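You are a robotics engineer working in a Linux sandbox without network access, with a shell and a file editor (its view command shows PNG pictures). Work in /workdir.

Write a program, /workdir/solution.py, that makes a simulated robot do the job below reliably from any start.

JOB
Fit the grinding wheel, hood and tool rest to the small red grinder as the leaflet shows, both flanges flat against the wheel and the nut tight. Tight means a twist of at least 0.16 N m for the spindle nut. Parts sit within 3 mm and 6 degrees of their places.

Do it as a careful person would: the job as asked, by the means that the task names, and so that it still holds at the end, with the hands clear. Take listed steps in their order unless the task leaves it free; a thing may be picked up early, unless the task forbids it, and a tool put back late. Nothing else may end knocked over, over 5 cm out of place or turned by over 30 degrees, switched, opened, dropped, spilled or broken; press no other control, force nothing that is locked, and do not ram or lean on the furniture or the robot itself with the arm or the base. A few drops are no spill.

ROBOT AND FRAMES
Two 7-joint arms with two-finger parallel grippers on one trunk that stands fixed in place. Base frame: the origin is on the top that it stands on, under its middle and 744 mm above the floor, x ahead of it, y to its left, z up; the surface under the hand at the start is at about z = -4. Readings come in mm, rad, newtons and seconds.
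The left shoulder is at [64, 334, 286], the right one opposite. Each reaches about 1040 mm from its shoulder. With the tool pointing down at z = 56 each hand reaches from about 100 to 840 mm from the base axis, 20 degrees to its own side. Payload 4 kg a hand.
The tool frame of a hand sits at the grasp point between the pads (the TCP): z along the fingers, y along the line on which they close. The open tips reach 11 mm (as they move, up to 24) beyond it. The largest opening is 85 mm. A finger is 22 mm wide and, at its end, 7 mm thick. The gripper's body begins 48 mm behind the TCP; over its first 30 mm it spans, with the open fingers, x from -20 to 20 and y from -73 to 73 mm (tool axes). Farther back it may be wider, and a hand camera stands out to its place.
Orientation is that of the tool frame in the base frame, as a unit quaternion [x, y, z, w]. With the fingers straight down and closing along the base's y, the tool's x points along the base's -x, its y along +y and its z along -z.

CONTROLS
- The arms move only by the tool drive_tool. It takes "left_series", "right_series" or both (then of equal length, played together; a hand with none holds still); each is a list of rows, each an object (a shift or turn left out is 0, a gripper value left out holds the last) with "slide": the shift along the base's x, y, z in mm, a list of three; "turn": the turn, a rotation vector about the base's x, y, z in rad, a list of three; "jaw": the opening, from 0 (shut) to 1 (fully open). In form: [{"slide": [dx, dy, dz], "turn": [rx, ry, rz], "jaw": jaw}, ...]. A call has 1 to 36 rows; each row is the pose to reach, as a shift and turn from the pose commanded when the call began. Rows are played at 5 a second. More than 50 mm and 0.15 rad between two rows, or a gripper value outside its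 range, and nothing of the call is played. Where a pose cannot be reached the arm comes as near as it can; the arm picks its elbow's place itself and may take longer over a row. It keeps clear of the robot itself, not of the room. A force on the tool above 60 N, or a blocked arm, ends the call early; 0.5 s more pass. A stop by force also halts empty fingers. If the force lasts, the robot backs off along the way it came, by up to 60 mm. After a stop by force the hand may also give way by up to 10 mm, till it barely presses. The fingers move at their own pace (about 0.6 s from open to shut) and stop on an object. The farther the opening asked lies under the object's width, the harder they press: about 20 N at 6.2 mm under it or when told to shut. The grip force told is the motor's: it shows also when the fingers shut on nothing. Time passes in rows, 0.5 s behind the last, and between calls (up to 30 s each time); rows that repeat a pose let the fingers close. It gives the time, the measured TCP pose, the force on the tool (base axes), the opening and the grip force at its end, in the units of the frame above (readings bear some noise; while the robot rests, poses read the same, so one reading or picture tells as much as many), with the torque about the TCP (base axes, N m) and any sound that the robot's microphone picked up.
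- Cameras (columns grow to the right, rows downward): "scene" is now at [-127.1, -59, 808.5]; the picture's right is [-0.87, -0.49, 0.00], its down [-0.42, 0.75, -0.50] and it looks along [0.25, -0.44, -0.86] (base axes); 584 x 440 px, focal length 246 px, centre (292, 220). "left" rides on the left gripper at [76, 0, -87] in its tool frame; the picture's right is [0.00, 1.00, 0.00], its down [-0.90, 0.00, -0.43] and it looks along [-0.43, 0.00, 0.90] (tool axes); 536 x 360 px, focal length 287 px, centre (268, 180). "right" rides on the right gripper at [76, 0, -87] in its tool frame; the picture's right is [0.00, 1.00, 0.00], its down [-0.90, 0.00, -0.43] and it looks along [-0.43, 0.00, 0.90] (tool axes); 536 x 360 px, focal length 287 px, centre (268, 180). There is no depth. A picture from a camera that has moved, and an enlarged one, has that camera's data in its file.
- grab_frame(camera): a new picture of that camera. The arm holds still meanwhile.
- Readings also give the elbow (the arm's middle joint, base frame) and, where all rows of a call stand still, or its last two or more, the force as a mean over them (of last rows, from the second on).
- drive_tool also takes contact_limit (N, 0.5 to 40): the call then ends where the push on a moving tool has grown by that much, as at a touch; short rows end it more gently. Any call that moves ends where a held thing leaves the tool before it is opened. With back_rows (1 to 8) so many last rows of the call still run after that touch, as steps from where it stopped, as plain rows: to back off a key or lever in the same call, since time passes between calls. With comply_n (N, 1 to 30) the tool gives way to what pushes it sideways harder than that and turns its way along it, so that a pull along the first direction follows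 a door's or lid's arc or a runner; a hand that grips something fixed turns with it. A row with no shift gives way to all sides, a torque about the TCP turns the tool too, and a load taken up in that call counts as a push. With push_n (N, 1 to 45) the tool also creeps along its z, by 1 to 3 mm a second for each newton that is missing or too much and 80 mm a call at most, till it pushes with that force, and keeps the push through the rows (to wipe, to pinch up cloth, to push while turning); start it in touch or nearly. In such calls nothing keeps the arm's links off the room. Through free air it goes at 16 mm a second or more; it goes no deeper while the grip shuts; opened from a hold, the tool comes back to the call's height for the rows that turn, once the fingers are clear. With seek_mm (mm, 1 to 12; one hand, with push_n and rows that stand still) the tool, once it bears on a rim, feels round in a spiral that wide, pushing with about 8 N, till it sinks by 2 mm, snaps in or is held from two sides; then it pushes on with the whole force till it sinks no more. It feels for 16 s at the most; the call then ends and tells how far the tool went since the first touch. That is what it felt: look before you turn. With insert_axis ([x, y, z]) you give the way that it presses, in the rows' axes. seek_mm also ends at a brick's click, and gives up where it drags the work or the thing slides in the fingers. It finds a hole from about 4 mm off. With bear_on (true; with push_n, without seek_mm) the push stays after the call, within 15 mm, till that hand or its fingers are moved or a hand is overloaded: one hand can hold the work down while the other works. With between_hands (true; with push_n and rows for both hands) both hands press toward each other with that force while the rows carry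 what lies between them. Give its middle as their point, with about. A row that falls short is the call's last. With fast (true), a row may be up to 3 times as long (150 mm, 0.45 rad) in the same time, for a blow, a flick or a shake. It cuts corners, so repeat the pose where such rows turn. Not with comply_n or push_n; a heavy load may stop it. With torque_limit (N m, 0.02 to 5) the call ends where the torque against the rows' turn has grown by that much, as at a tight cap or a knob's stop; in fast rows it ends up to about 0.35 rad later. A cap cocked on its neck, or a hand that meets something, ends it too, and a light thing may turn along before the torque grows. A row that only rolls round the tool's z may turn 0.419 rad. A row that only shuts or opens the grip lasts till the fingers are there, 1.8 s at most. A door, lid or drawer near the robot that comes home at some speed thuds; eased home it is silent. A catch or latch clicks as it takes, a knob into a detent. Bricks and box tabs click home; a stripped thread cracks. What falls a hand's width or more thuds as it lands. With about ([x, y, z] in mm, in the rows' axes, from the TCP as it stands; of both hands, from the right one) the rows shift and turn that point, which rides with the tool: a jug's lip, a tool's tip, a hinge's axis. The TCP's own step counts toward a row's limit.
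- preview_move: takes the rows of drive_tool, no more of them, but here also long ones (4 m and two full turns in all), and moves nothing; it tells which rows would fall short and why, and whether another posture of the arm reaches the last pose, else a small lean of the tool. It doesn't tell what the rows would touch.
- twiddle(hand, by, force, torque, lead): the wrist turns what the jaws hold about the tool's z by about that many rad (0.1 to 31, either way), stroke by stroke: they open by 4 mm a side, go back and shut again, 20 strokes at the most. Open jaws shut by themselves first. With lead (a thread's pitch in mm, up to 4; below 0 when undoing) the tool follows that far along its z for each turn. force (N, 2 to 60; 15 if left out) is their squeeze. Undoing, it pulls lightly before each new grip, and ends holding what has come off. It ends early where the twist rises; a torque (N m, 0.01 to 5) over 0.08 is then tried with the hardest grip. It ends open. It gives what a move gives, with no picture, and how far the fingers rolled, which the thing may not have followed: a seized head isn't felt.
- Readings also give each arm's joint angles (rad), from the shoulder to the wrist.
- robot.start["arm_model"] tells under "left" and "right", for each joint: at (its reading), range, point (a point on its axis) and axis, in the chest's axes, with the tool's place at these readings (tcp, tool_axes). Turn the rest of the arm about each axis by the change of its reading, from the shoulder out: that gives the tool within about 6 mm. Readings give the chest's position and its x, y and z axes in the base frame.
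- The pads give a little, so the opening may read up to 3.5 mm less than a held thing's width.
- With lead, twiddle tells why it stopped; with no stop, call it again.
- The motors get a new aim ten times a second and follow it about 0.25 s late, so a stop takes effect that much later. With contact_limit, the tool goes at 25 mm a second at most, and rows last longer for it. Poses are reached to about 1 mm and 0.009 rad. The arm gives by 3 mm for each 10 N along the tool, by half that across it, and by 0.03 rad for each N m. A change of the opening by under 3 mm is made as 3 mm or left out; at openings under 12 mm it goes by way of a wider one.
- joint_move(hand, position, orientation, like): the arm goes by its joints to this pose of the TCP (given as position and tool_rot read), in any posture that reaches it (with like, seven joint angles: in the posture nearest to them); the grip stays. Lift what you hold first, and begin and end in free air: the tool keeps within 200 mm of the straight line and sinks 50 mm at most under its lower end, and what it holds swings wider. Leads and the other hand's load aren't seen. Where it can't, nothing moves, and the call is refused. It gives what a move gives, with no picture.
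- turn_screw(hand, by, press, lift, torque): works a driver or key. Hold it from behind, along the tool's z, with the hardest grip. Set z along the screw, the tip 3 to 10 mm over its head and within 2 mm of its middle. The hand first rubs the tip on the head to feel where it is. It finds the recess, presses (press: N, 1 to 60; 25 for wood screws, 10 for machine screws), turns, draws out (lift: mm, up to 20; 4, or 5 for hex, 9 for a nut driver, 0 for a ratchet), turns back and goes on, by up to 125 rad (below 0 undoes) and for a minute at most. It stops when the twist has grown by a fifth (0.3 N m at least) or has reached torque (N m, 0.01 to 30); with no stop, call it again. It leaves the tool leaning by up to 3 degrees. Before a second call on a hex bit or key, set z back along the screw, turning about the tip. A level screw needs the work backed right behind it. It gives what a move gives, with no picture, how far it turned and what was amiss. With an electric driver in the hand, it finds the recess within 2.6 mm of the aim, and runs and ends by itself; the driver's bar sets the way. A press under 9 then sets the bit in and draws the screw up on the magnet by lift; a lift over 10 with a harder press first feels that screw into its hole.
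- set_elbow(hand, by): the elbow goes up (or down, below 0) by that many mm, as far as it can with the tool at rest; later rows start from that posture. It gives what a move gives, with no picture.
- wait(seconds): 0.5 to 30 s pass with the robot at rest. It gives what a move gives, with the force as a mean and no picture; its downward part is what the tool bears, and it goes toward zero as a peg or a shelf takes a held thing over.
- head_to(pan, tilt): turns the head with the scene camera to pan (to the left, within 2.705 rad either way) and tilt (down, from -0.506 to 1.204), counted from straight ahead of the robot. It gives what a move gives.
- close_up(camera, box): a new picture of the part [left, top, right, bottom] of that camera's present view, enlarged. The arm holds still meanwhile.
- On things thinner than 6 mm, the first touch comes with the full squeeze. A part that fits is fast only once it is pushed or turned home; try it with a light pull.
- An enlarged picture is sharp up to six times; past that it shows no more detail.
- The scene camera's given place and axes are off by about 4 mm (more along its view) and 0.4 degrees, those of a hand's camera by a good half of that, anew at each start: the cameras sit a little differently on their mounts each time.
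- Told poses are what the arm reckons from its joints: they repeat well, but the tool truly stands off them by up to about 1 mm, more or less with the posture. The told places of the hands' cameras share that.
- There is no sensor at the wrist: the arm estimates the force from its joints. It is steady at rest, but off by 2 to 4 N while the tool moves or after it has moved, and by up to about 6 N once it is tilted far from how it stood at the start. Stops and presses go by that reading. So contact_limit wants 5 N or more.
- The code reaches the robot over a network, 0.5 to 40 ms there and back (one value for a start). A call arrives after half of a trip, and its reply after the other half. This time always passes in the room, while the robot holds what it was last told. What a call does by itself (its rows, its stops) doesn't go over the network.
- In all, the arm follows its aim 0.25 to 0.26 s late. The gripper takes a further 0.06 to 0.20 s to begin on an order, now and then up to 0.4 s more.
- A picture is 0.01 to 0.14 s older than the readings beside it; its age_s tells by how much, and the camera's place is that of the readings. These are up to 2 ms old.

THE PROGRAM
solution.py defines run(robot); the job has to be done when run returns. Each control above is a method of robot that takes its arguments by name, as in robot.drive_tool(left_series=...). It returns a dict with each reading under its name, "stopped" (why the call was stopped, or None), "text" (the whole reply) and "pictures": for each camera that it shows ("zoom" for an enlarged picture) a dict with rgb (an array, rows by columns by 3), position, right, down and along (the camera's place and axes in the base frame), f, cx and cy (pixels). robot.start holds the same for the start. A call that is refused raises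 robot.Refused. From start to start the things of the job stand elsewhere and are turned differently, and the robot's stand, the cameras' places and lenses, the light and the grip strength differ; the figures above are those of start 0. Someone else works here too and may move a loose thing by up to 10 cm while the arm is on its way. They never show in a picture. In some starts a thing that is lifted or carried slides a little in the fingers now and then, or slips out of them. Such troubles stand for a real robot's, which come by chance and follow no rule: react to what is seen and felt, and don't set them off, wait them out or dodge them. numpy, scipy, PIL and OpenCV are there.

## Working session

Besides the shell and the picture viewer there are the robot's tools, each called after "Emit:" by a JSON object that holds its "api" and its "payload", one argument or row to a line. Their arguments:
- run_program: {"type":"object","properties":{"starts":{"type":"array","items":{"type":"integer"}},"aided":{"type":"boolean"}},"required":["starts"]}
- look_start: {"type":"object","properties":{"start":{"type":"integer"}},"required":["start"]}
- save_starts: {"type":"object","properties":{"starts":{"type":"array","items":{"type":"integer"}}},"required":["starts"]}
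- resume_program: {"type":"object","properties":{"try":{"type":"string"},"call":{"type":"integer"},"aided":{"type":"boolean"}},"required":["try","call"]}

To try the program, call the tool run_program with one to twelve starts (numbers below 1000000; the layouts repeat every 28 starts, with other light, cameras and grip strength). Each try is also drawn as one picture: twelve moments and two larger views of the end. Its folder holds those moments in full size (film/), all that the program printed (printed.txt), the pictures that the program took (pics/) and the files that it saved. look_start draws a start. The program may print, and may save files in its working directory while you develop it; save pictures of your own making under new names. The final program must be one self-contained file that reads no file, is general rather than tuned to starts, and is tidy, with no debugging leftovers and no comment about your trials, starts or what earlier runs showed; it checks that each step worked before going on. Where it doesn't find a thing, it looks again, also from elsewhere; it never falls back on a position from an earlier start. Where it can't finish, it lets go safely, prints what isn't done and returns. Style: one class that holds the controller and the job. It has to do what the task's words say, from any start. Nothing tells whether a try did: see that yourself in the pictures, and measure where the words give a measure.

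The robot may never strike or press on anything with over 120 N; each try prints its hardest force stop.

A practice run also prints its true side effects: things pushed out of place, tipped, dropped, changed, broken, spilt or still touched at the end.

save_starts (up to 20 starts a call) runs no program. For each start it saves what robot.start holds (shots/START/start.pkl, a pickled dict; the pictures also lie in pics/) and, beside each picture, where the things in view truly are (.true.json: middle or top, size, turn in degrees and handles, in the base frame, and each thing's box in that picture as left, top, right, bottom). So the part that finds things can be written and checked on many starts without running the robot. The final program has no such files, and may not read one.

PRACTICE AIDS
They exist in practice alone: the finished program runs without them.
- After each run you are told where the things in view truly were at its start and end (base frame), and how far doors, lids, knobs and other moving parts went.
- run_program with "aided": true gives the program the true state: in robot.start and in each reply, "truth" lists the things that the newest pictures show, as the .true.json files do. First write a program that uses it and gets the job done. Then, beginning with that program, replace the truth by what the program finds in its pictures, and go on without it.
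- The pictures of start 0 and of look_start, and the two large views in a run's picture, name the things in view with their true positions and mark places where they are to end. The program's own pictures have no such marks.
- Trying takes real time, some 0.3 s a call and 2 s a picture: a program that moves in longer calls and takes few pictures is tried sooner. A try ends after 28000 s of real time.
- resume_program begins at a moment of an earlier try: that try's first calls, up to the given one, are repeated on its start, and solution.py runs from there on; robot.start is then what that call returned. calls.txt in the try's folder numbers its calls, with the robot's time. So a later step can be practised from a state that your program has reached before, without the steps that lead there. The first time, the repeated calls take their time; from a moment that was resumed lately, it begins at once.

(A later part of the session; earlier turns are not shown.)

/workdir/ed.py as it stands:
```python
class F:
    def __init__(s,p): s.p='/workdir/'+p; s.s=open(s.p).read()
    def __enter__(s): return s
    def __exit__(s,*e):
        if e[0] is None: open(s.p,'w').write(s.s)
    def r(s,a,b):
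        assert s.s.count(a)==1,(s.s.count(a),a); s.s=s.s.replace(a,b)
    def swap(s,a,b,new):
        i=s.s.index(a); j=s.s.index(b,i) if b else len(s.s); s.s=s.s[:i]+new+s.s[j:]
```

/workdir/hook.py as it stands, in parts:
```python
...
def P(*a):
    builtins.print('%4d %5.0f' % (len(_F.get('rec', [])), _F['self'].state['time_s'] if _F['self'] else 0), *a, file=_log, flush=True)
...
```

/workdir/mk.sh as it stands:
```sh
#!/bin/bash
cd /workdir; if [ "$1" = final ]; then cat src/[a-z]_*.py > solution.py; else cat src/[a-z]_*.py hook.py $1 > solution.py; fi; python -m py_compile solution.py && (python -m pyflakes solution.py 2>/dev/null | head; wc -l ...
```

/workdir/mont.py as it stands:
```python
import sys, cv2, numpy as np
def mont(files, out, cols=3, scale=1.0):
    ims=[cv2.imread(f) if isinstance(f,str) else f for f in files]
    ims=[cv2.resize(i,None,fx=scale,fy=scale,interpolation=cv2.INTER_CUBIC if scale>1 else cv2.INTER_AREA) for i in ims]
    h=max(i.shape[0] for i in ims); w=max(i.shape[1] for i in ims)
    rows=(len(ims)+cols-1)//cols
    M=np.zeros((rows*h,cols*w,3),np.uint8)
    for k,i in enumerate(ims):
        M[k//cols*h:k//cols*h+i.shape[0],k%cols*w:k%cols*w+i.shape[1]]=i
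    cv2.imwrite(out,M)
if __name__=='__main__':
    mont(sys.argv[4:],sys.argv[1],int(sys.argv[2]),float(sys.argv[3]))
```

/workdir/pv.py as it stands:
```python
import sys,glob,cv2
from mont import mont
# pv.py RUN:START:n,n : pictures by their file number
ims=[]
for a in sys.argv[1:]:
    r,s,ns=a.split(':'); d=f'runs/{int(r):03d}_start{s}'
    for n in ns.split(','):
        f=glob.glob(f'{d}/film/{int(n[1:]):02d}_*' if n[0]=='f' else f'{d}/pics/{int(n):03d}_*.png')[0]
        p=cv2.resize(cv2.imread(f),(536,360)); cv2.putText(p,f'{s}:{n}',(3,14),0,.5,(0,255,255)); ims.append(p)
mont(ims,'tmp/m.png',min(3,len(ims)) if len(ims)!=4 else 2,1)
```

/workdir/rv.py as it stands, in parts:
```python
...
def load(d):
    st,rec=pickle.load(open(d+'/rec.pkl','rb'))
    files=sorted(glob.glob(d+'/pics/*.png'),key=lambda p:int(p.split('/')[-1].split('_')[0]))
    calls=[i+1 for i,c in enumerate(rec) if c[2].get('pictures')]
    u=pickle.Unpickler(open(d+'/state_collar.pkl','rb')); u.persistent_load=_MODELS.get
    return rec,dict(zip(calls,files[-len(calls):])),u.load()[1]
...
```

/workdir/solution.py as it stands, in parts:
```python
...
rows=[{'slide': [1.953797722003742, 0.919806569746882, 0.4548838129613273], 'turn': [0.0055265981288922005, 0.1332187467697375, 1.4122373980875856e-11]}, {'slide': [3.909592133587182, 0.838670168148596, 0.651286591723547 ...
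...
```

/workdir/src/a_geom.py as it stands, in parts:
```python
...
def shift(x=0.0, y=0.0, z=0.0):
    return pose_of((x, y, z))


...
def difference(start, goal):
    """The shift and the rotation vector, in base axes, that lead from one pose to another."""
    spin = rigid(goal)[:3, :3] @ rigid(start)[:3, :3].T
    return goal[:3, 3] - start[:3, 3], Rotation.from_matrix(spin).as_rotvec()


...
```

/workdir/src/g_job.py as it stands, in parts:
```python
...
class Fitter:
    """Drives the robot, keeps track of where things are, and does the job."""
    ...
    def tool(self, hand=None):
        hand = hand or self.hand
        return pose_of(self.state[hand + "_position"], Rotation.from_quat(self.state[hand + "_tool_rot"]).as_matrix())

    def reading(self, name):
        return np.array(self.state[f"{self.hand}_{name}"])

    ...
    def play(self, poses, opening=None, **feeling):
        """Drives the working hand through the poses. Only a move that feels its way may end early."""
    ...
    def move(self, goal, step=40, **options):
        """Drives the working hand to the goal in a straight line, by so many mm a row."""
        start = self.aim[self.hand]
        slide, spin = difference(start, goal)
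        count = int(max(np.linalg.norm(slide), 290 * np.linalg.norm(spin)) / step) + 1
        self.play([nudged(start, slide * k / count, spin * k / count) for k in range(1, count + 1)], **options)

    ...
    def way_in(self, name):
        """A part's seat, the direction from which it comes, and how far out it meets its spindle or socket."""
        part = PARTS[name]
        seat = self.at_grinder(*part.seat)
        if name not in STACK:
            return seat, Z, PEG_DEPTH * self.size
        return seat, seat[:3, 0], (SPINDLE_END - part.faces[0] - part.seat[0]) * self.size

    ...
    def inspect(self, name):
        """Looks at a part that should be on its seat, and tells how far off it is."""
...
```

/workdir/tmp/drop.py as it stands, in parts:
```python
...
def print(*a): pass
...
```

Emit:
{"api": "resume_program", "payload": {
  "try": "047_start77",
  "call": 499
}}

```text
start 77: the program ran to its end; ended at 897 s after 121 calls; force stops 0; side effects: none; picture: runs/048_start77/film.png
truly, at the start (base frame, mm): spacer collar middle [125.0, 1.0, 12.0], turned 27.0 degrees; wheel flange middle [144.0, -36.0, 24.0], turned -153.0 degrees; reducing bush middle [165.0, -77.0, 10.0], turned 27.0 degrees; grinding wheel middle [231.0, -207.0, 61.0], turned 27.0 degrees; wheel flange middle [188.0, -123.0, 24.0], turned 27.0 degrees; tool rest middle [368.0, 430.0, 20.0], turned -74.0 degrees; wheel hood middle [160.0, 532.0, 61.0], turned -71.0 degrees; spindle nut middle [207.0, -160.0, 17.0], turned 27.0 degrees; leaflet middle [604.0, 111.0, 130.0], turned -96.0 degrees; peg holder middle [234.0, 501.0, 8.0], turned -71.0 degrees; relined clutch shoe middle [281.0, 668.0, 1.0], turned -96.0 degrees; burnt clutch shoe middle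 [425.0, 660.0, 1.0], turned 95.0 degrees; relined clutch shoe middle [284.0, 743.0, 1.0], turned -87.0 degrees; burnt clutch shoe middle [429.0, 738.0, 1.0], turned -92.0 degrees; wheel rack middle [180.0, -108.0, 7.0], turned -63.0 degrees
truly, at the end (base frame, mm): 
0.16 open:0.67 open:STOP0.06 shut:0.67 shut:0.67 shut:0.67
0.2 open:0.67 open:0.66 shut:STOP0.05 shut:STOP0.04 shut:STOP0.06
0.25 open:0.67 open:0.67 shut:0.67 shut:0.66 shut:0.67
0.3 open:0.67 open:0.66 shut:0.67 shut:0.66 shut:0.67
0.4 open:0.66 open:0.67 shut:0.67 shut:0.67 shut:0.66
0.5 open:0.66 open:0.67 shut:0.66 shut:0.67 shut:0.66
```

```bash
cd /workdir && head -4 solution.py > tmp/nut_head.py && cat >> tmp/nut_head.py <<'E'
class H:
    def __init__(s,robot,h='left'):
        s.r,s.h=robot,h; S=s.R=robot.drive_tool(**{h+'_series':[{}]}); s.p0=np.array(S[h+'_position']); s.A=Ro.from_quat(S[h+'_tool_rot']).as_matrix(); s.at=np.zeros(3); s.f0=np.array(S[h+'_contact_force'])
        w=np.array(rows[-1]['turn']); s.w=w/np.linalg.norm(w)@s.A
    def go(s,to,jaw=None,n=1,**k):
        d=s.A@(np.array(to,float)-s.at); s.at=np.array(to,float)
        s.R=s.r.drive_tool(**{s.h+'_series':[{'slide':list(d*i/n),**({} if jaw is None else {'jaw':jaw})} for i in range(1,n+1)]},**k)
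        s.pos=(s.R[s.h+'_position']-s.p0)@s.A; s.F=(s.R[s.h+'_contact_force']-s.f0)@s.A
        return s
    def p(s): print(s.at,'lag',np.round(s.pos-s.at,1),'F',np.round(s.F).astype(int),'w',s.R[s.h+'_gripper_width'],s.R[s.h+'_finger_force'],s.R['stopped'] or '')
E
cp tmp/nut_head.py solution.py; cat >> solution.py <<'E'
def run(robot):
    h=H(robot); print(h.w.round(2)); out=-np.sign(h.w[0])
    robot.close_up(camera='left',box=[188,170,348,278])
    h.go((0,0,0),0).p()
    for k in (2,4,6): h.go((out*k,0,0)).p()
    h.go(h.at,op); h.go((0,0,0)); h.go((0,0,0),0)
    for k in (3,6,9,12): h.go((0,0,k)).p()
    h.go(h.at,op); h.go((0,0,0))
    side=np.sign(h.w[0])
    for y in (6,8,9): h.go((0,-side*y,0)).p()
    for k in (2,4,6,8,10,13,16): h.go((0,-side*y,k)).p()
    h.go((0,0,k)); h.go((0,0,0)).p()
    robot.close_up(camera='left',box=[188,170,348,278])
E
```

```text
(no output)
```

Emit:
{"api": "resume_program", "payload": {
  "try": "047_start77",
  "call": 499
}}

```text
start 77: the program ran to its end; ended at 759 s after 28 calls; force stops 0; side effects: none; picture: runs/049_start77/film.png
truly, at the start (base frame, mm): spacer collar middle [125.0, 1.0, 12.0], turned 27.0 degrees; wheel flange middle [144.0, -36.0, 24.0], turned -153.0 degrees; reducing bush middle [165.0, -77.0, 10.0], turned 27.0 degrees; grinding wheel middle [231.0, -207.0, 61.0], turned 27.0 degrees; wheel flange middle [188.0, -123.0, 24.0], turned 27.0 degrees; tool rest middle [368.0, 430.0, 20.0], turned -74.0 degrees; wheel hood middle [160.0, 532.0, 61.0], turned -71.0 degrees; spindle nut middle [207.0, -160.0, 17.0], turned 27.0 degrees; leaflet middle [604.0, 111.0, 130.0], turned -96.0 degrees; peg holder middle [234.0, 501.0, 8.0], turned -71.0 degrees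; relined clutch shoe middle [281.0, 668.0, 1.0], turned -96.0 degrees; burnt clutch shoe middle [425.0, 660.0, 1.0], turned 95.0 degrees; relined clutch shoe middle [284.0, 743.0, 1.0], turned -87.0 degrees; burnt clutch shoe middle [429.0, 738.0, 1.0], turned -92.0 degrees; wheel rack middle [180.0, -108.0, 7.0], turned -63.0 degrees
truly, at the end (base frame, mm): 
[-0.84  0.3   0.45]
[0. 0. 0.] lag [0. 0. 0.] F [0 0 0] w 0.0 17.1 
[2. 0. 0.] lag [0.1 0.1 0.2] F [0 0 0] w 0.0 16.9 
[4. 0. 0.] lag [-0.5  0.5  0.4] F [0 0 2] w 0.0 17.4 
[6. 0. 0.] lag [-0.3  0.3  0.3] F [-1 -1  0] w 0.0 17.0 
[0. 0. 3.] lag [0.5 0.4 0. ] F [1 0 1] w 0.0 16.2 
[0. 0. 6.] lag [-0.4  0.7  0.7] F [0 0 0] w 0.0 16.4 
[0. 0. 9.] lag [ 0.3  0.2 -0.1] F [-2  0  1] w 0.0 15.6 
[ 0.  0. 12.] lag [0.1 0.6 0.1] F [-1  0 -1] w 0.0 15.9 
[0. 6. 0.] lag [0.6 0.4 0.4] F [0 1 0] w 43.5 0.0 
[0. 8. 0.] lag [0.1 0.7 0. ] F [-2 -1  0] w 43.5 0.1 
[0. 9. 0.] lag [ 0.6  0.1 -0.3] F [-2 -1  1] w 43.5 0.1 
[0. 9. 2.] lag [0.4 0.6 0.4] F [-1  1  0] w 43.5 0.0 
[0. 9. 4.] lag [-0.4  0.4 -0. ] F [-1  1  0] w 43.5 0.0 
[0. 9. 6.] lag [ 0.1 -0.1 -0.1] F [-2  1  0] w 43.5 0.1 
[0. 9. 8.] lag [-0.1 -0.2  0.3] F [0 0 0] w 43.5 0.1 
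[ 0.  9. 10.] lag [0.2 0.8 0.4] F [-2 -1  1] w 43.5 0.1 
[ 0.  9. 13.] lag [-0.2  0.5  0.1] F [0 1 1] w 43.5 0.1 
[ 0.  9. 16.] lag [-0.3  0.4  0.5] F [1 0 1] w 43.5 0.1 
[0. 0. 0.] lag [ 0.1  0.8 -0.3] F [0 0 0] w 43.5 0.1
```

```bash
cd /workdir && sed -n '494,504p' runs/047_start77/calls.txt | cut -c1-120; head -3 runs/049_start77/calls.txt | cut -c1-120; python - <<'E'
import pickle
st,rec=pickle.load(open('runs/047_start77/rec.pkl','rb'))
for i in range(494,503): print(i,rec[i-1][0],rec[i-1][2].get('time_s'),rec[i-1][2].get('left_position'),rec[i-1][2].get('left_gripper_width'))
E
ls runs/049_start77/pics; python pv.py 049:77:0,2,f12
```

```text
494 728.1 s drive_tool
495 729.8 s drive_tool
496 730.8 s drive_tool
497 732.7 s drive_tool
498 733.6 s drive_tool
499 735.5 s drive_tool
500 735.5 s close_up
501 737.1 s drive_tool
502 738.3 s drive_tool
503 738.3 s close_up
504 740.1 s drive_tool
1 1.1 s drive_tool
2 1.2 s close_up
3 2.3 s drive_tool
494 drive_tool 728.1 [304.1, 100.7, 102.2] 43.2
495 drive_tool 729.8 [292.5, 100.1, 102.6] 43.2
496 drive_tool 730.8 [292.5, 100.1, 102.5] 32.8
497 drive_tool 732.7 [306.2, 100.2, 101.5] 32.8
498 drive_tool 733.6 [305.6, 101.3, 100.7] 43.2
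499 drive_tool 735.5 [292.5, 99.9, 102.8] 43.2
500 close_up None None None
501 drive_tool 737.1 [279.3, 92.1, 144.9] 43.2
502 drive_tool 738.3 [279.3, 92.0, 144.9] 84.7
551_zoom.json
551_zoom.png
577_zoom.json
577_zoom.pngTraceback (most recent call last):
  File "/workdir/pv.py", line 8, in <module>
    f=glob.glob(f'{d}/film/{int(n[1:]):02d}_*' if n[0]=='f' else f'{d}/pics/{int(n):03d}_*.png')[0]
      ~~~~~~~~~~~~~~~~~~~~~~~~~~~~~~~~~~~~~~~~~~~~~~~~~~~~~~~~~~~~~~~~~~~~~~~~~~~~~~~~~~~~~~~~~~^^^
IndexError: list index out of range
```

View /workdir/runs/049_start77/film.png

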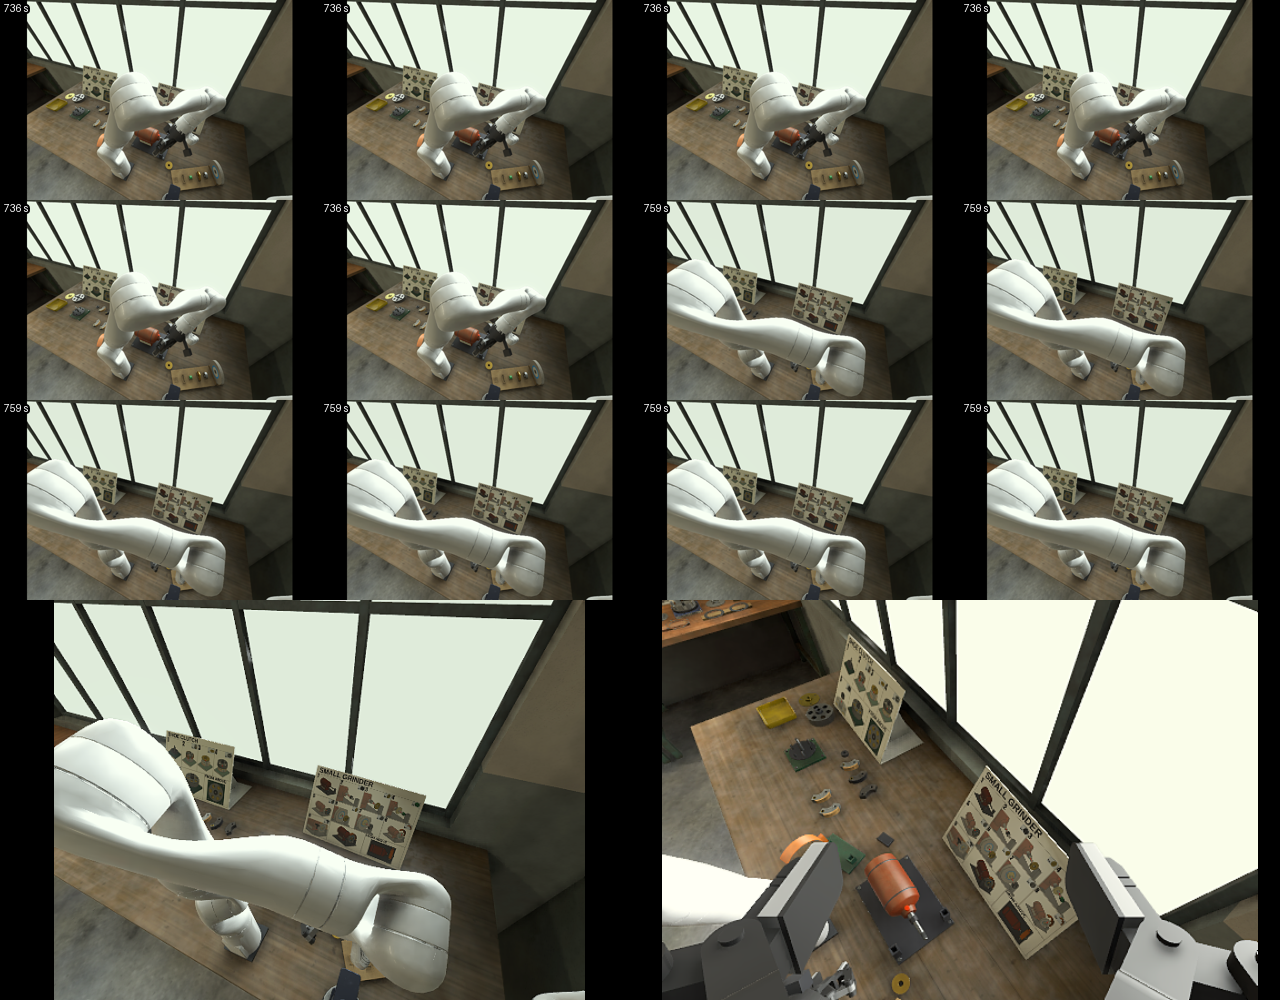

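```bash
cd /workdir && cat > tmp/nut.py <<'E'
class _Stop(Exception): pass
_rn = Fitter.reach_nut
def _rn2(self):
    self._stroke = _rn(self); return self._stroke
Fitter.reach_nut = _rn2
_t = Fitter.tighten
def _t2(self):
    _t(self)
    S = self._stroke; op = PARTS["nut"].width * self.size + PLAY
    def box(): 
        self.inspect("nut"); return [t['foot_top_z'] for t in _F['truth'] if t['name'] == 'spindle nut']
    self.move(S[0], step=10); P('X start', box())
    mid = S[len(S) // 2]; A = mid[:3, :3]; way = self.way_in("nut")[1]
    def st(): return '%s/%s' % (np.round(self.lag()[0] @ A, 1), np.round((self.reading("contact_force") - f0) @ A).astype(int))
    for lim in (.25, .3, .4, .5, .6):
        out = []
        for _ in range(4):
            self.jaw(0); self.play(S[1:5], torque_limit=lim); out.append('S' if self.state['stopped'] else '-'); g = self.reading('finger_force')
            self.jaw(op); self.move(S[0])
        P('X lim', lim, ''.join(out), g)
    P('X', box())
    self.move(mid); f0 = self.reading("contact_force"); self.jaw(0); out = []
    for k in (3, 6, 9, 12):
        self.move(mid @ shift(z=k)); out.append(st())
    P('X both', *out); self.jaw(op); self.move(mid)
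    side = np.sign(-way @ A[:, 0]); out = []
    for y in (6, 8, 9):
        self.move(mid @ shift(y=-side * y)); out.append(st())
    P('X press', *out, self.reading('gripper_width')); out = []
    for k in (3, 6, 9, 12):
        self.move(mid @ shift(y=-side * y, z=k)); out.append(st())
    P('X one', *out, self.reading('gripper_width'))
    self.move(mid @ shift(z=k)); self.move(mid); self.move(S[0]); P('X', box())
    raise _Stop
Fitter.tighten = _t2
_w = Fitter.work
def _w2(self):
    try: _w(self)
    except _Stop: pass
    self.robot.head_to(pan=2.6, tilt=-0.4); self.robot.grab_frame(camera='scene')
Fitter.work = _w2
E
./mk.sh tmp/nut.py; python - <<'E'
import pickle,glob,numpy as np
out=[]
for d in sorted(glob.glob('runs/04[037]*/rec.pkl')+glob.glob('runs/039*/rec.pkl')):
    st,rec=pickle.load(open(d,'rb'))
    g=[R[h+'_finger_force'] for c,k,R in rec for h in('left','right') if h+'_series' in k and k[h+'_series'][0].get('jaw')==0 and 29<R[h+'_gripper_width']<38]
    if g: out.append((int(np.median(g)),d.split('start')[1][:-8]))
print(sorted(set(out)))
E
```

```text
1882 solution.py
[(20, '76'), (20, '77'), (21, '88'), (22, '74'), (22, '89'), (22, '92'), (24, '73'), (24, '78'), (25, '65'), (27, '115'), (28, '81'), (28, '85'), (29, '64'), (29, '90'), (30, '72'), (30, '79'), (32, '121'), (32, '94'), (33, '57'), (33, '67'), (33, '87'), (33, '91'), (34, '63'), (35, '71'), (35, '84'), (35, '86'), (37, '117'), (37, '68'), (37, '69'), (37, '70'), (38, '62'), (38, '66'), (39, '75'), (40, '80'), (42, '83'), (43, '93'), (44, '82')]
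```

Emit:
{"api": "run_program", "payload": {
  "starts": [77,91],
  "aided": true
}}

```text
start 77: the program ran to its end; ended at 1038 s after 709 calls; force stops 0; side effects: none; picture: runs/050_start77/film.png
truly, at the start (base frame, mm): spacer collar middle [125.0, 1.0, 12.0], turned 27.0 degrees; wheel flange middle [144.0, -36.0, 24.0], turned -153.0 degrees; reducing bush middle [165.0, -77.0, 10.0], turned 27.0 degrees; grinding wheel middle [231.0, -207.0, 61.0], turned 27.0 degrees; wheel flange middle [188.0, -123.0, 24.0], turned 27.0 degrees; tool rest middle [368.0, 430.0, 20.0], turned -74.0 degrees; wheel hood middle [160.0, 532.0, 61.0], turned -71.0 degrees; spindle nut middle [207.0, -160.0, 17.0], turned 27.0 degrees; leaflet middle [604.0, 111.0, 130.0], turned -96.0 degrees; peg holder middle [234.0, 501.0, 8.0], turned -71.0 degrees; relined clutch shoe middle [281.0, 668.0, 1.0], turned -96.0 degrees; burnt clutch shoe middle [425.0, 660.0, 1.0], turned 95.0 degrees; relined clutch shoe middle [284.0, 743.0, 1.0], turned -87.0 degrees; burnt clutch shoe middle [429.0, 738.0, 1.0], turned -92.0 degrees; wheel rack middle [180.0, -108.0, 7.0], turned -63.0 degrees
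truly, at the end (base frame, mm): grinding wheel middle [298.0, 129.0, 88.0], turned -2.0 degrees; wheel flange middle [297.0, 116.0, 88.0], turned 178.0 degrees; tool rest middle [368.0, 430.0, 20.0], turned -74.0 degrees; wheel hood middle [160.0, 532.0, 61.0], turned -71.0 degrees; spindle nut middle [297.0, 105.0, 89.0], turned 178.0 degrees; wheel rack middle [180.0, -108.0, 7.0], turned -63.0 degrees; leaflet middle [604.0, 111.0, 130.0], turned -96.0 degrees; peg holder middle [234.0, 501.0, 8.0], turned -71.0 degrees
the inner flange has slipped
the inner flange has slipped
the nut has slipped
stopped in row 6 (left hand): the arm was blocked (hand on something outside); the commanded pose is now the measured one
the nut has slipped
the nut has slipped

start 91: the program ran to its end; ended at 766 s after 551 calls; force stops 0; side effects: none; picture: runs/050_start91/film.png
truly, at the start (base frame, mm): spacer collar middle [186.0, 3.0, 20.0], turned 18.0 degrees; wheel flange middle [198.0, -36.0, 32.0], turned -162.0 degrees; reducing bush middle [212.0, -79.0, 18.0], turned 18.0 degrees; grinding wheel middle [256.0, -216.0, 69.0], turned 18.0 degrees; wheel flange middle [227.0, -127.0, 32.0], turned 18.0 degrees; tool rest middle [242.0, 381.0, 28.0], turned -167.0 degrees; wheel hood middle [305.0, 496.0, 68.0], turned -71.0 degrees; spindle nut middle [240.0, -166.0, 25.0], turned 18.0 degrees; leaflet middle [518.0, 66.0, 134.0], turned -87.0 degrees; wheel rack middle [222.0, -111.0, 15.0], turned -72.0 degrees
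truly, at the end (base frame, mm): spacer collar middle [241.0, 119.0, 95.0], turned 0.0 degrees; grinding wheel middle [241.0, 96.0, 94.0], turned 0.0 degrees; wheel flange middle [241.0, 83.0, 95.0], turned 0.0 degrees; tool rest middle [242.0, 381.0, 28.0], turned -167.0 degrees; wheel hood middle [305.0, 496.0, 68.0], turned -71.0 degrees; spindle nut middle [241.0, 72.0, 95.0], turned 0.0 degrees; wheel rack middle [222.0, -111.0, 15.0], turned -72.0 degrees; leaflet middle [518.0, 66.0, 134.0], turned -87.0 degrees; peg holder middle [378.0, 466.0, 16.0], turned -71.0 degrees
```

```bash
cd /workdir && grep -h " X \|TWISTS" runs/050*/log.txt | cut -c11-330 | tr -s ' '
```

```text
 TWISTS 9:0 9:-1 9:-2 9:-4 9:-5 9:-2 9:-3 9:0 9:-2 9:-3 9:0 9:-1 9:1 9:-3 9:5 9:0 9:-1 9:0 9:-29 9:-4 9:-18 9:-48 9:-34 9:8 9:-6 9:-1 9:-30 9:10 9:6 9:-11 9:-16 9:10 9:-11 9:9 9:41 5:-3 3:51 4:-9 5:6 6:18 7:25
 X start [[67.0, 111.0]]
 X lim 0.25 ---- 21.0
 X lim 0.3 ---- 20.7
 X lim 0.4 ---- 20.4
 X lim 0.5 ---- 21.0
 X lim 0.6 ---- 20.4
 X [[67.0, 111.0]]
 X both [ 0.3 1. -2.8]/[ 0 4 -9] [ 0.3 0.9 -5.3]/[ 0 4 -15] [ 0.5 1.1 -5.4]/[ 2 6 -14] [ 0.7 1. -5.8]/[ -1 6 -15]
 X press [-0.2 0.7 0. ]/[ 0 0 -2] [ 0. -1. 0.]/[ 1 -3 -1] [ 0. -1.5 0.2]/[ 1 -6 1] 44.7
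 X one [ 0.3 -1.5 -1.1]/[-1 -3 -3] [ 0.7 -1.7 -1.6]/[ 1 -2 -3] [ 0.3 -1.5 -1.6]/[ 2 -3 -3] [ 0.2 -1.3 -1.1]/[ 1 -6 -3] 44.7
 X [[67.0, 111.0]]
 TWISTS 9:-8 9:1 9:1 9:8 9:3 9:0 9:-2 9:1 9:6 9:7 9:1 9:-28 9:-39 9:9 9:20 9:7 9:23 9:-14 9:-1 9:2 9:-30 9:19 9:-27 9:16 9:-20 9:-14 9:27 9:57 4:47 5:33 6:9 3:92 4:18 5:22 6:25 7:30 9:58 4:42 5:16 6:55 3:55 4:58 5:30 6:50 7:25
 X start [[74.0, 117.0]]
 X lim 0.25 SSSS 33.9
 X lim 0.3 SSSS 33.8
 X lim 0.4 SS-S 33.9
 X lim 0.5 -SSS 34.3
 X lim 0.6 --S- 33.6
 X [[74.0, 117.0]]
 X both [ 0.5 0.3 -3.6]/[-1 1 -8] [ 0.5 0.3 -6.6]/[ -2 2 -15] [ 0.8 0.1 -8.3]/[ -2 3 -19] [ 1. 0.3 -8.6]/[ 0 4 -18]
 X press [-0.3 0.1 0.1]/[ 0 -1 0] [-0.3 -1.5 0.3]/[-1 -4 1] [-0.2 -2.4 0.3]/[-1 -6 0] 44.0
 X one [ 0. -2.5 -1.9]/[ 0 -5 -4] [ 0.2 -2.5 -2.2]/[ 2 -5 -4] [ 0.1 -2.5 -2. ]/[ 2 -4 -3] [ 0.4 -2.5 -2.1]/[ 0 -4 -5] 44.0
 X [[74.0, 117.0]]
```

```bash
cd /workdir && python - <<'E'
from ed import F
with F('tmp/nut.py') as f:
    f.swap("    for lim in (.25, .3, .4, .5, .6):","    P('X', box())\n    self.move(mid)",'''    for lim in (.13, .16, .18, .2, .22, .25):
        out = []
        for j in (op, op, op, op, 0, 0, 0, 0, 0):
            self.jaw(j); self.play(S[1:6], torque_limit=lim); a = np.linalg.norm(difference(S[0], self.tool())[1])
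            out.append(('o' if j else 's') + ('%.2f' % a if self.state['stopped'] else '-')); g = self.reading('finger_force')
            self.jaw(op); self.move(S[0])
        P('X lim', lim, ' '.join(out), g)
''')
    f.swap("    side = np.sign","    raise _Stop","")
E
./mk.sh tmp/nut.py; grep -n "blocked" -B12 -A3 runs/050_start77/log.txt | grep -v " fit " | cut -c1-170 | tail -14
```

```text
1875 solution.py
241- 316   438   travel left [338.5 112.8 123.5] tilt 0.33 [-0.3  0.6 -0.3  1.8  0.   1.1  0.6] plan [-0.6  0.6  0.   1.8 -0.1  1.1  0.8]
242- 318   438   search 0.2s ['0.32', '0.32', '0.32', '0.32', '0.29']
243- 318   438   search 0.2s ['0.32', '0.32', '0.32', '0.32', '0.31']
246- 318   438 note nut [297.7 125.7   6.4] y-96.3 t90.0 k0.976 ERR [0.7 0.7 0.4] true [297.0, 125.0, 6.0] yaw 65.0 tilt 0
247- 318   438 PLAN nut left final w33 c0.3 tips [ 2.9  0.  -7.4] z [-0.4 -0.  -0.9] x [ 0.9  0.  -0.4] tilts 67 24
248- 322   449   travel left [263.3  -3.1  69.6] tilt 1.17 [-1.6  1.3  0.5  1.1  0.1  1.8 -2.5] plan [-1.5  1.3  0.4  1.1  0.2  1.8 -2.6]
250- 323   449 sight nut [296.4 125.7   6.8] y-173.1 t90.1 k0.976 ERR [-0.6  0.7  0.8] true [297.0, 125.0, 6.0] yaw 65.0 tilt 0
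252- 325   450 sight nut [296.3 125.3   6.9] y176.7 t90.1 k0.976 ERR [-0.7  0.3  0.9] true [297.0, 125.0, 6.0] yaw 65.0 tilt 0
253: 330   458   text drive_tool ['stops so far: 1', 'stopped in row 6 (left hand): the arm was blocked (hand on something outside); the commanded pose is now the measure
254: 330   458 !! travel stopped in row 6 (left hand): the arm was blocked (hand on something outside); the commanded pose is now the measured one 
255- 331   461   text drive_tool ['stops so far: 1']
256- 333   470   text drive_tool ['stops so far: 1']
257- 334   473   text drive_tool ['stops so far: 1']
```

Emit:
{"api": "run_program", "payload": {
  "starts": [76,88,92],
  "aided": true
}}

```text
start 76: the program ran to its end; ended at 947 s after 714 calls; force stops 0; side effects: none; picture: runs/051_start76/film.png
truly, at the start (base frame, mm): spacer collar middle [555.0, -459.0, 14.0], turned 46.0 degrees; wheel flange middle [584.0, -488.0, 26.0], turned -134.0 degrees; reducing bush middle [616.0, -519.0, 12.0], turned 46.0 degrees; grinding wheel middle [719.0, -619.0, 62.0], turned 46.0 degrees; wheel flange middle [652.0, -554.0, 26.0], turned 46.0 degrees; tool rest middle [369.0, -161.0, 22.0], turned -83.0 degrees; wheel hood middle [129.0, -163.0, 62.0], turned -35.0 degrees; spindle nut middle [681.0, -583.0, 19.0], turned 46.0 degrees; burnt clutch shoe middle [252.0, 70.0, 3.0], turned -45.0 degrees; peg holder middle [205.0, -145.0, 10.0], turned -35.0 degrees; relined clutch shoe middle [140.0, -21.0, 3.0], turned -56.0 degrees; burnt clutch shoe middle [207.0, 128.0, 10.0], turned 38.0 degrees; relined clutch shoe middle [93.0, 38.0, 3.0], turned -47.0 degrees
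truly, at the end (base frame, mm): spacer collar middle [488.0, -397.0, 89.0], turned 38.0 degrees; wheel flange middle [495.0, -406.0, 89.0], turned -142.0 degrees; reducing bush middle [503.0, -416.0, 88.0], turned 38.0 degrees; grinding wheel middle [503.0, -416.0, 88.0], turned 38.0 degrees; wheel flange middle [511.0, -426.0, 89.0], turned 38.0 degrees; tool rest middle [369.0, -161.0, 22.0], turned -83.0 degrees; spindle nut middle [518.0, -435.0, 89.0], turned -142.0 degrees; wheel rack middle [640.0, -542.0, 9.0], turned -44.0 degrees; leaflet middle [771.0, -284.0, 118.0], turned -39.0 degrees; peg holder middle [205.0, -145.0, 10.0], turned -35.0 degrees

start 88: the program ran to its end; ended at 865 s after 669 calls; force stops 0; side effects: none; picture: runs/051_start88/film.png
truly, at the start (base frame, mm): spacer collar middle [168.0, 2.0, 22.0], turned 28.0 degrees; wheel flange middle [189.0, -37.0, 34.0], turned -152.0 degrees; reducing bush middle [212.0, -80.0, 20.0], turned 28.0 degrees; grinding wheel middle [284.0, -215.0, 74.0], turned 28.0 degrees; wheel flange middle [237.0, -127.0, 34.0], turned 28.0 degrees; tool rest middle [310.0, 497.0, 30.0], turned -51.0 degrees; wheel hood middle [359.0, 450.0, 74.0], turned -89.0 degrees; spindle nut middle [258.0, -165.0, 27.0], turned 28.0 degrees; leaflet middle [527.0, 67.0, 142.0], turned -81.0 degrees; peg holder middle [423.0, 394.0, 17.0], turned -89.0 degrees; burnt clutch shoe middle [385.0, 661.0, 10.0], turned -82.0 degrees; wheel rack middle [229.0, -111.0, 16.0], turned -62.0 degrees
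truly, at the end (base frame, mm): grinding wheel middle [288.0, 116.0, 101.0], turned 1.0 degrees; wheel flange middle [288.0, 102.0, 102.0], turned 1.0 degrees; tool rest middle [310.0, 497.0, 30.0], turned -51.0 degrees; wheel hood middle [359.0, 450.0, 74.0], turned -89.0 degrees; spindle nut middle [289.0, 90.0, 103.0], turned -179.0 degrees; leaflet middle [527.0, 67.0, 142.0], turned -81.0 degrees; wheel rack middle [229.0, -111.0, 16.0], turned -62.0 degrees; peg holder middle [423.0, 394.0, 17.0], turned -89.0 degrees

start 92: the program ran to its end; ended at 878 s after 680 calls; force stops 0; side effects: none; picture: runs/051_start92/film.png
truly, at the start (base frame, mm): spacer collar middle [278.0, -172.0, 12.0], turned -20.0 degrees; wheel flange middle [264.0, -210.0, 24.0], turned 160.0 degrees; reducing bush middle [248.0, -253.0, 10.0], turned -20.0 degrees; grinding wheel middle [199.0, -390.0, 61.0], turned -20.0 degrees; wheel flange middle [231.0, -301.0, 24.0], turned -20.0 degrees; tool rest middle [282.0, 304.0, 30.0], turned 147.0 degrees; wheel hood middle [256.0, 396.0, 61.0], turned -131.0 degrees; spindle nut middle [217.0, -340.0, 17.0], turned -20.0 degrees; leaflet middle [520.0, 21.0, 121.0], turned -87.0 degrees; peg holder middle [267.0, 317.0, 8.0], turned -131.0 degrees; wheel rack middle [237.0, -285.0, 7.0], turned -110.0 degrees
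truly, at the end (base frame, mm): grinding wheel middle [217.0, 4.0, 87.0], turned -5.0 degrees; wheel flange middle [215.0, -8.0, 88.0], turned -5.0 degrees; spindle nut middle [214.0, -20.0, 88.0], turned 175.0 degrees; leaflet middle [520.0, 21.0, 121.0], turned -87.0 degrees
the nut has slipped
```

```bash
cd /workdir && grep -h " X " runs/051*/log.txt | cut -c11-330 | tr -s ' '
```

```text
 X start [[67.0, 111.0]]
 X lim 0.13 o0.03 o0.02 o0.03 o0.04 s0.03 s0.23 s0.29 s0.66 s0.05 20.5
 X lim 0.16 o0.05 o0.03 o0.03 o0.05 s0.27 s0.24 s0.24 s0.19 s0.19 20.9
 X lim 0.18 o0.03 o0.04 o0.08 o0.02 s0.65 s0.04 s0.30 s0.58 s0.30 20.5
 X lim 0.2 o0.03 o0.05 o0.10 o0.03 s0.58 s0.65 s0.51 s0.63 s0.66 20.7
 X lim 0.22 o0.05 o0.06 o0.06 o0.03 s0.60 s0.58 s0.21 s0.13 s0.51 20.8
 X lim 0.25 o0.06 o0.14 o0.05 o0.04 s0.66 s0.55 s0.10 s0.05 s0.66 21.5
 X [[66.0, 112.0]]
 X both [-0.3 0.5 -3.2]/[-2 4 -6] [-0.3 0.6 -6.1]/[ -2 5 -11] [ 0.9 0.8 -6.1]/[ -2 7 -11] [ 1.2 0.7 -6.7]/[ -1 6 -11]
 X start [[78.0, 127.0]]
 X lim 0.13 o0.05 o0.08 o0.04 o0.07 s0.01 s0.01 s0.01 s0.05 s0.01 21.8
 X lim 0.16 o0.03 o0.05 o0.06 o- s0.03 s0.01 s0.01 s0.04 s0.19 21.9
 X lim 0.18 o0.03 o0.10 o0.07 o0.15 s0.01 s0.01 s0.01 s0.02 s0.11 21.4
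 X lim 0.2 o0.08 o0.05 o- o0.05 s0.17 s0.02 s0.26 s0.01 s0.03 22.1
 X lim 0.22 o0.05 o0.06 o0.06 o0.06 s0.03 s0.01 s0.05 s0.33 s0.03 20.9
 X lim 0.25 o0.59 o0.09 o0.07 o0.04 s0.25 s0.03 s0.19 s0.04 s0.33 21.4
 X [[78.0, 127.0]]
 X both [ 0. -0. -2.7]/[-2 0 -7] [ 0. -0. -5.7]/[ -1 0 -12] [-0.1 0.1 -8.6]/[ -3 1 -19] [ 0.7 -0.2 -5.9]/[ -2 1 -15]
 X start [[70.0, 106.0]]
 X lim 0.13 o0.08 o0.02 o0.05 o0.06 s0.00 s0.01 s0.01 s0.00 s0.01 22.3
 X lim 0.16 o0.03 o0.04 o0.04 o0.04 s0.00 s0.01 s0.01 s0.01 s0.01 22.7
 X lim 0.18 o0.03 o0.04 o0.04 o0.03 s0.36 s0.21 s0.33 s0.01 s0.00 22.7
 X lim 0.2 o0.19 o0.04 o0.04 o0.07 s0.02 s0.02 s0.01 s0.01 s0.02 23.0
 X lim 0.22 o0.04 o0.06 o0.06 o0.05 s0.02 s0.01 s0.45 s0.04 s0.02 23.2
 X lim 0.25 o0.07 o0.07 o0.13 o0.06 s0.44 s0.04 s- s0.04 s0.41 22.4
 X [[70.0, 106.0]]
 X both [-0.3 0.5 -2.9]/[-5 2 -6] [-0.2 0.6 -5.8]/[ -6 3 -12] [-0. 0.5 -7. ]/[ -5 3 -14] [ 0.7 0.5 -7. ]/[ -4 3 -15]
```

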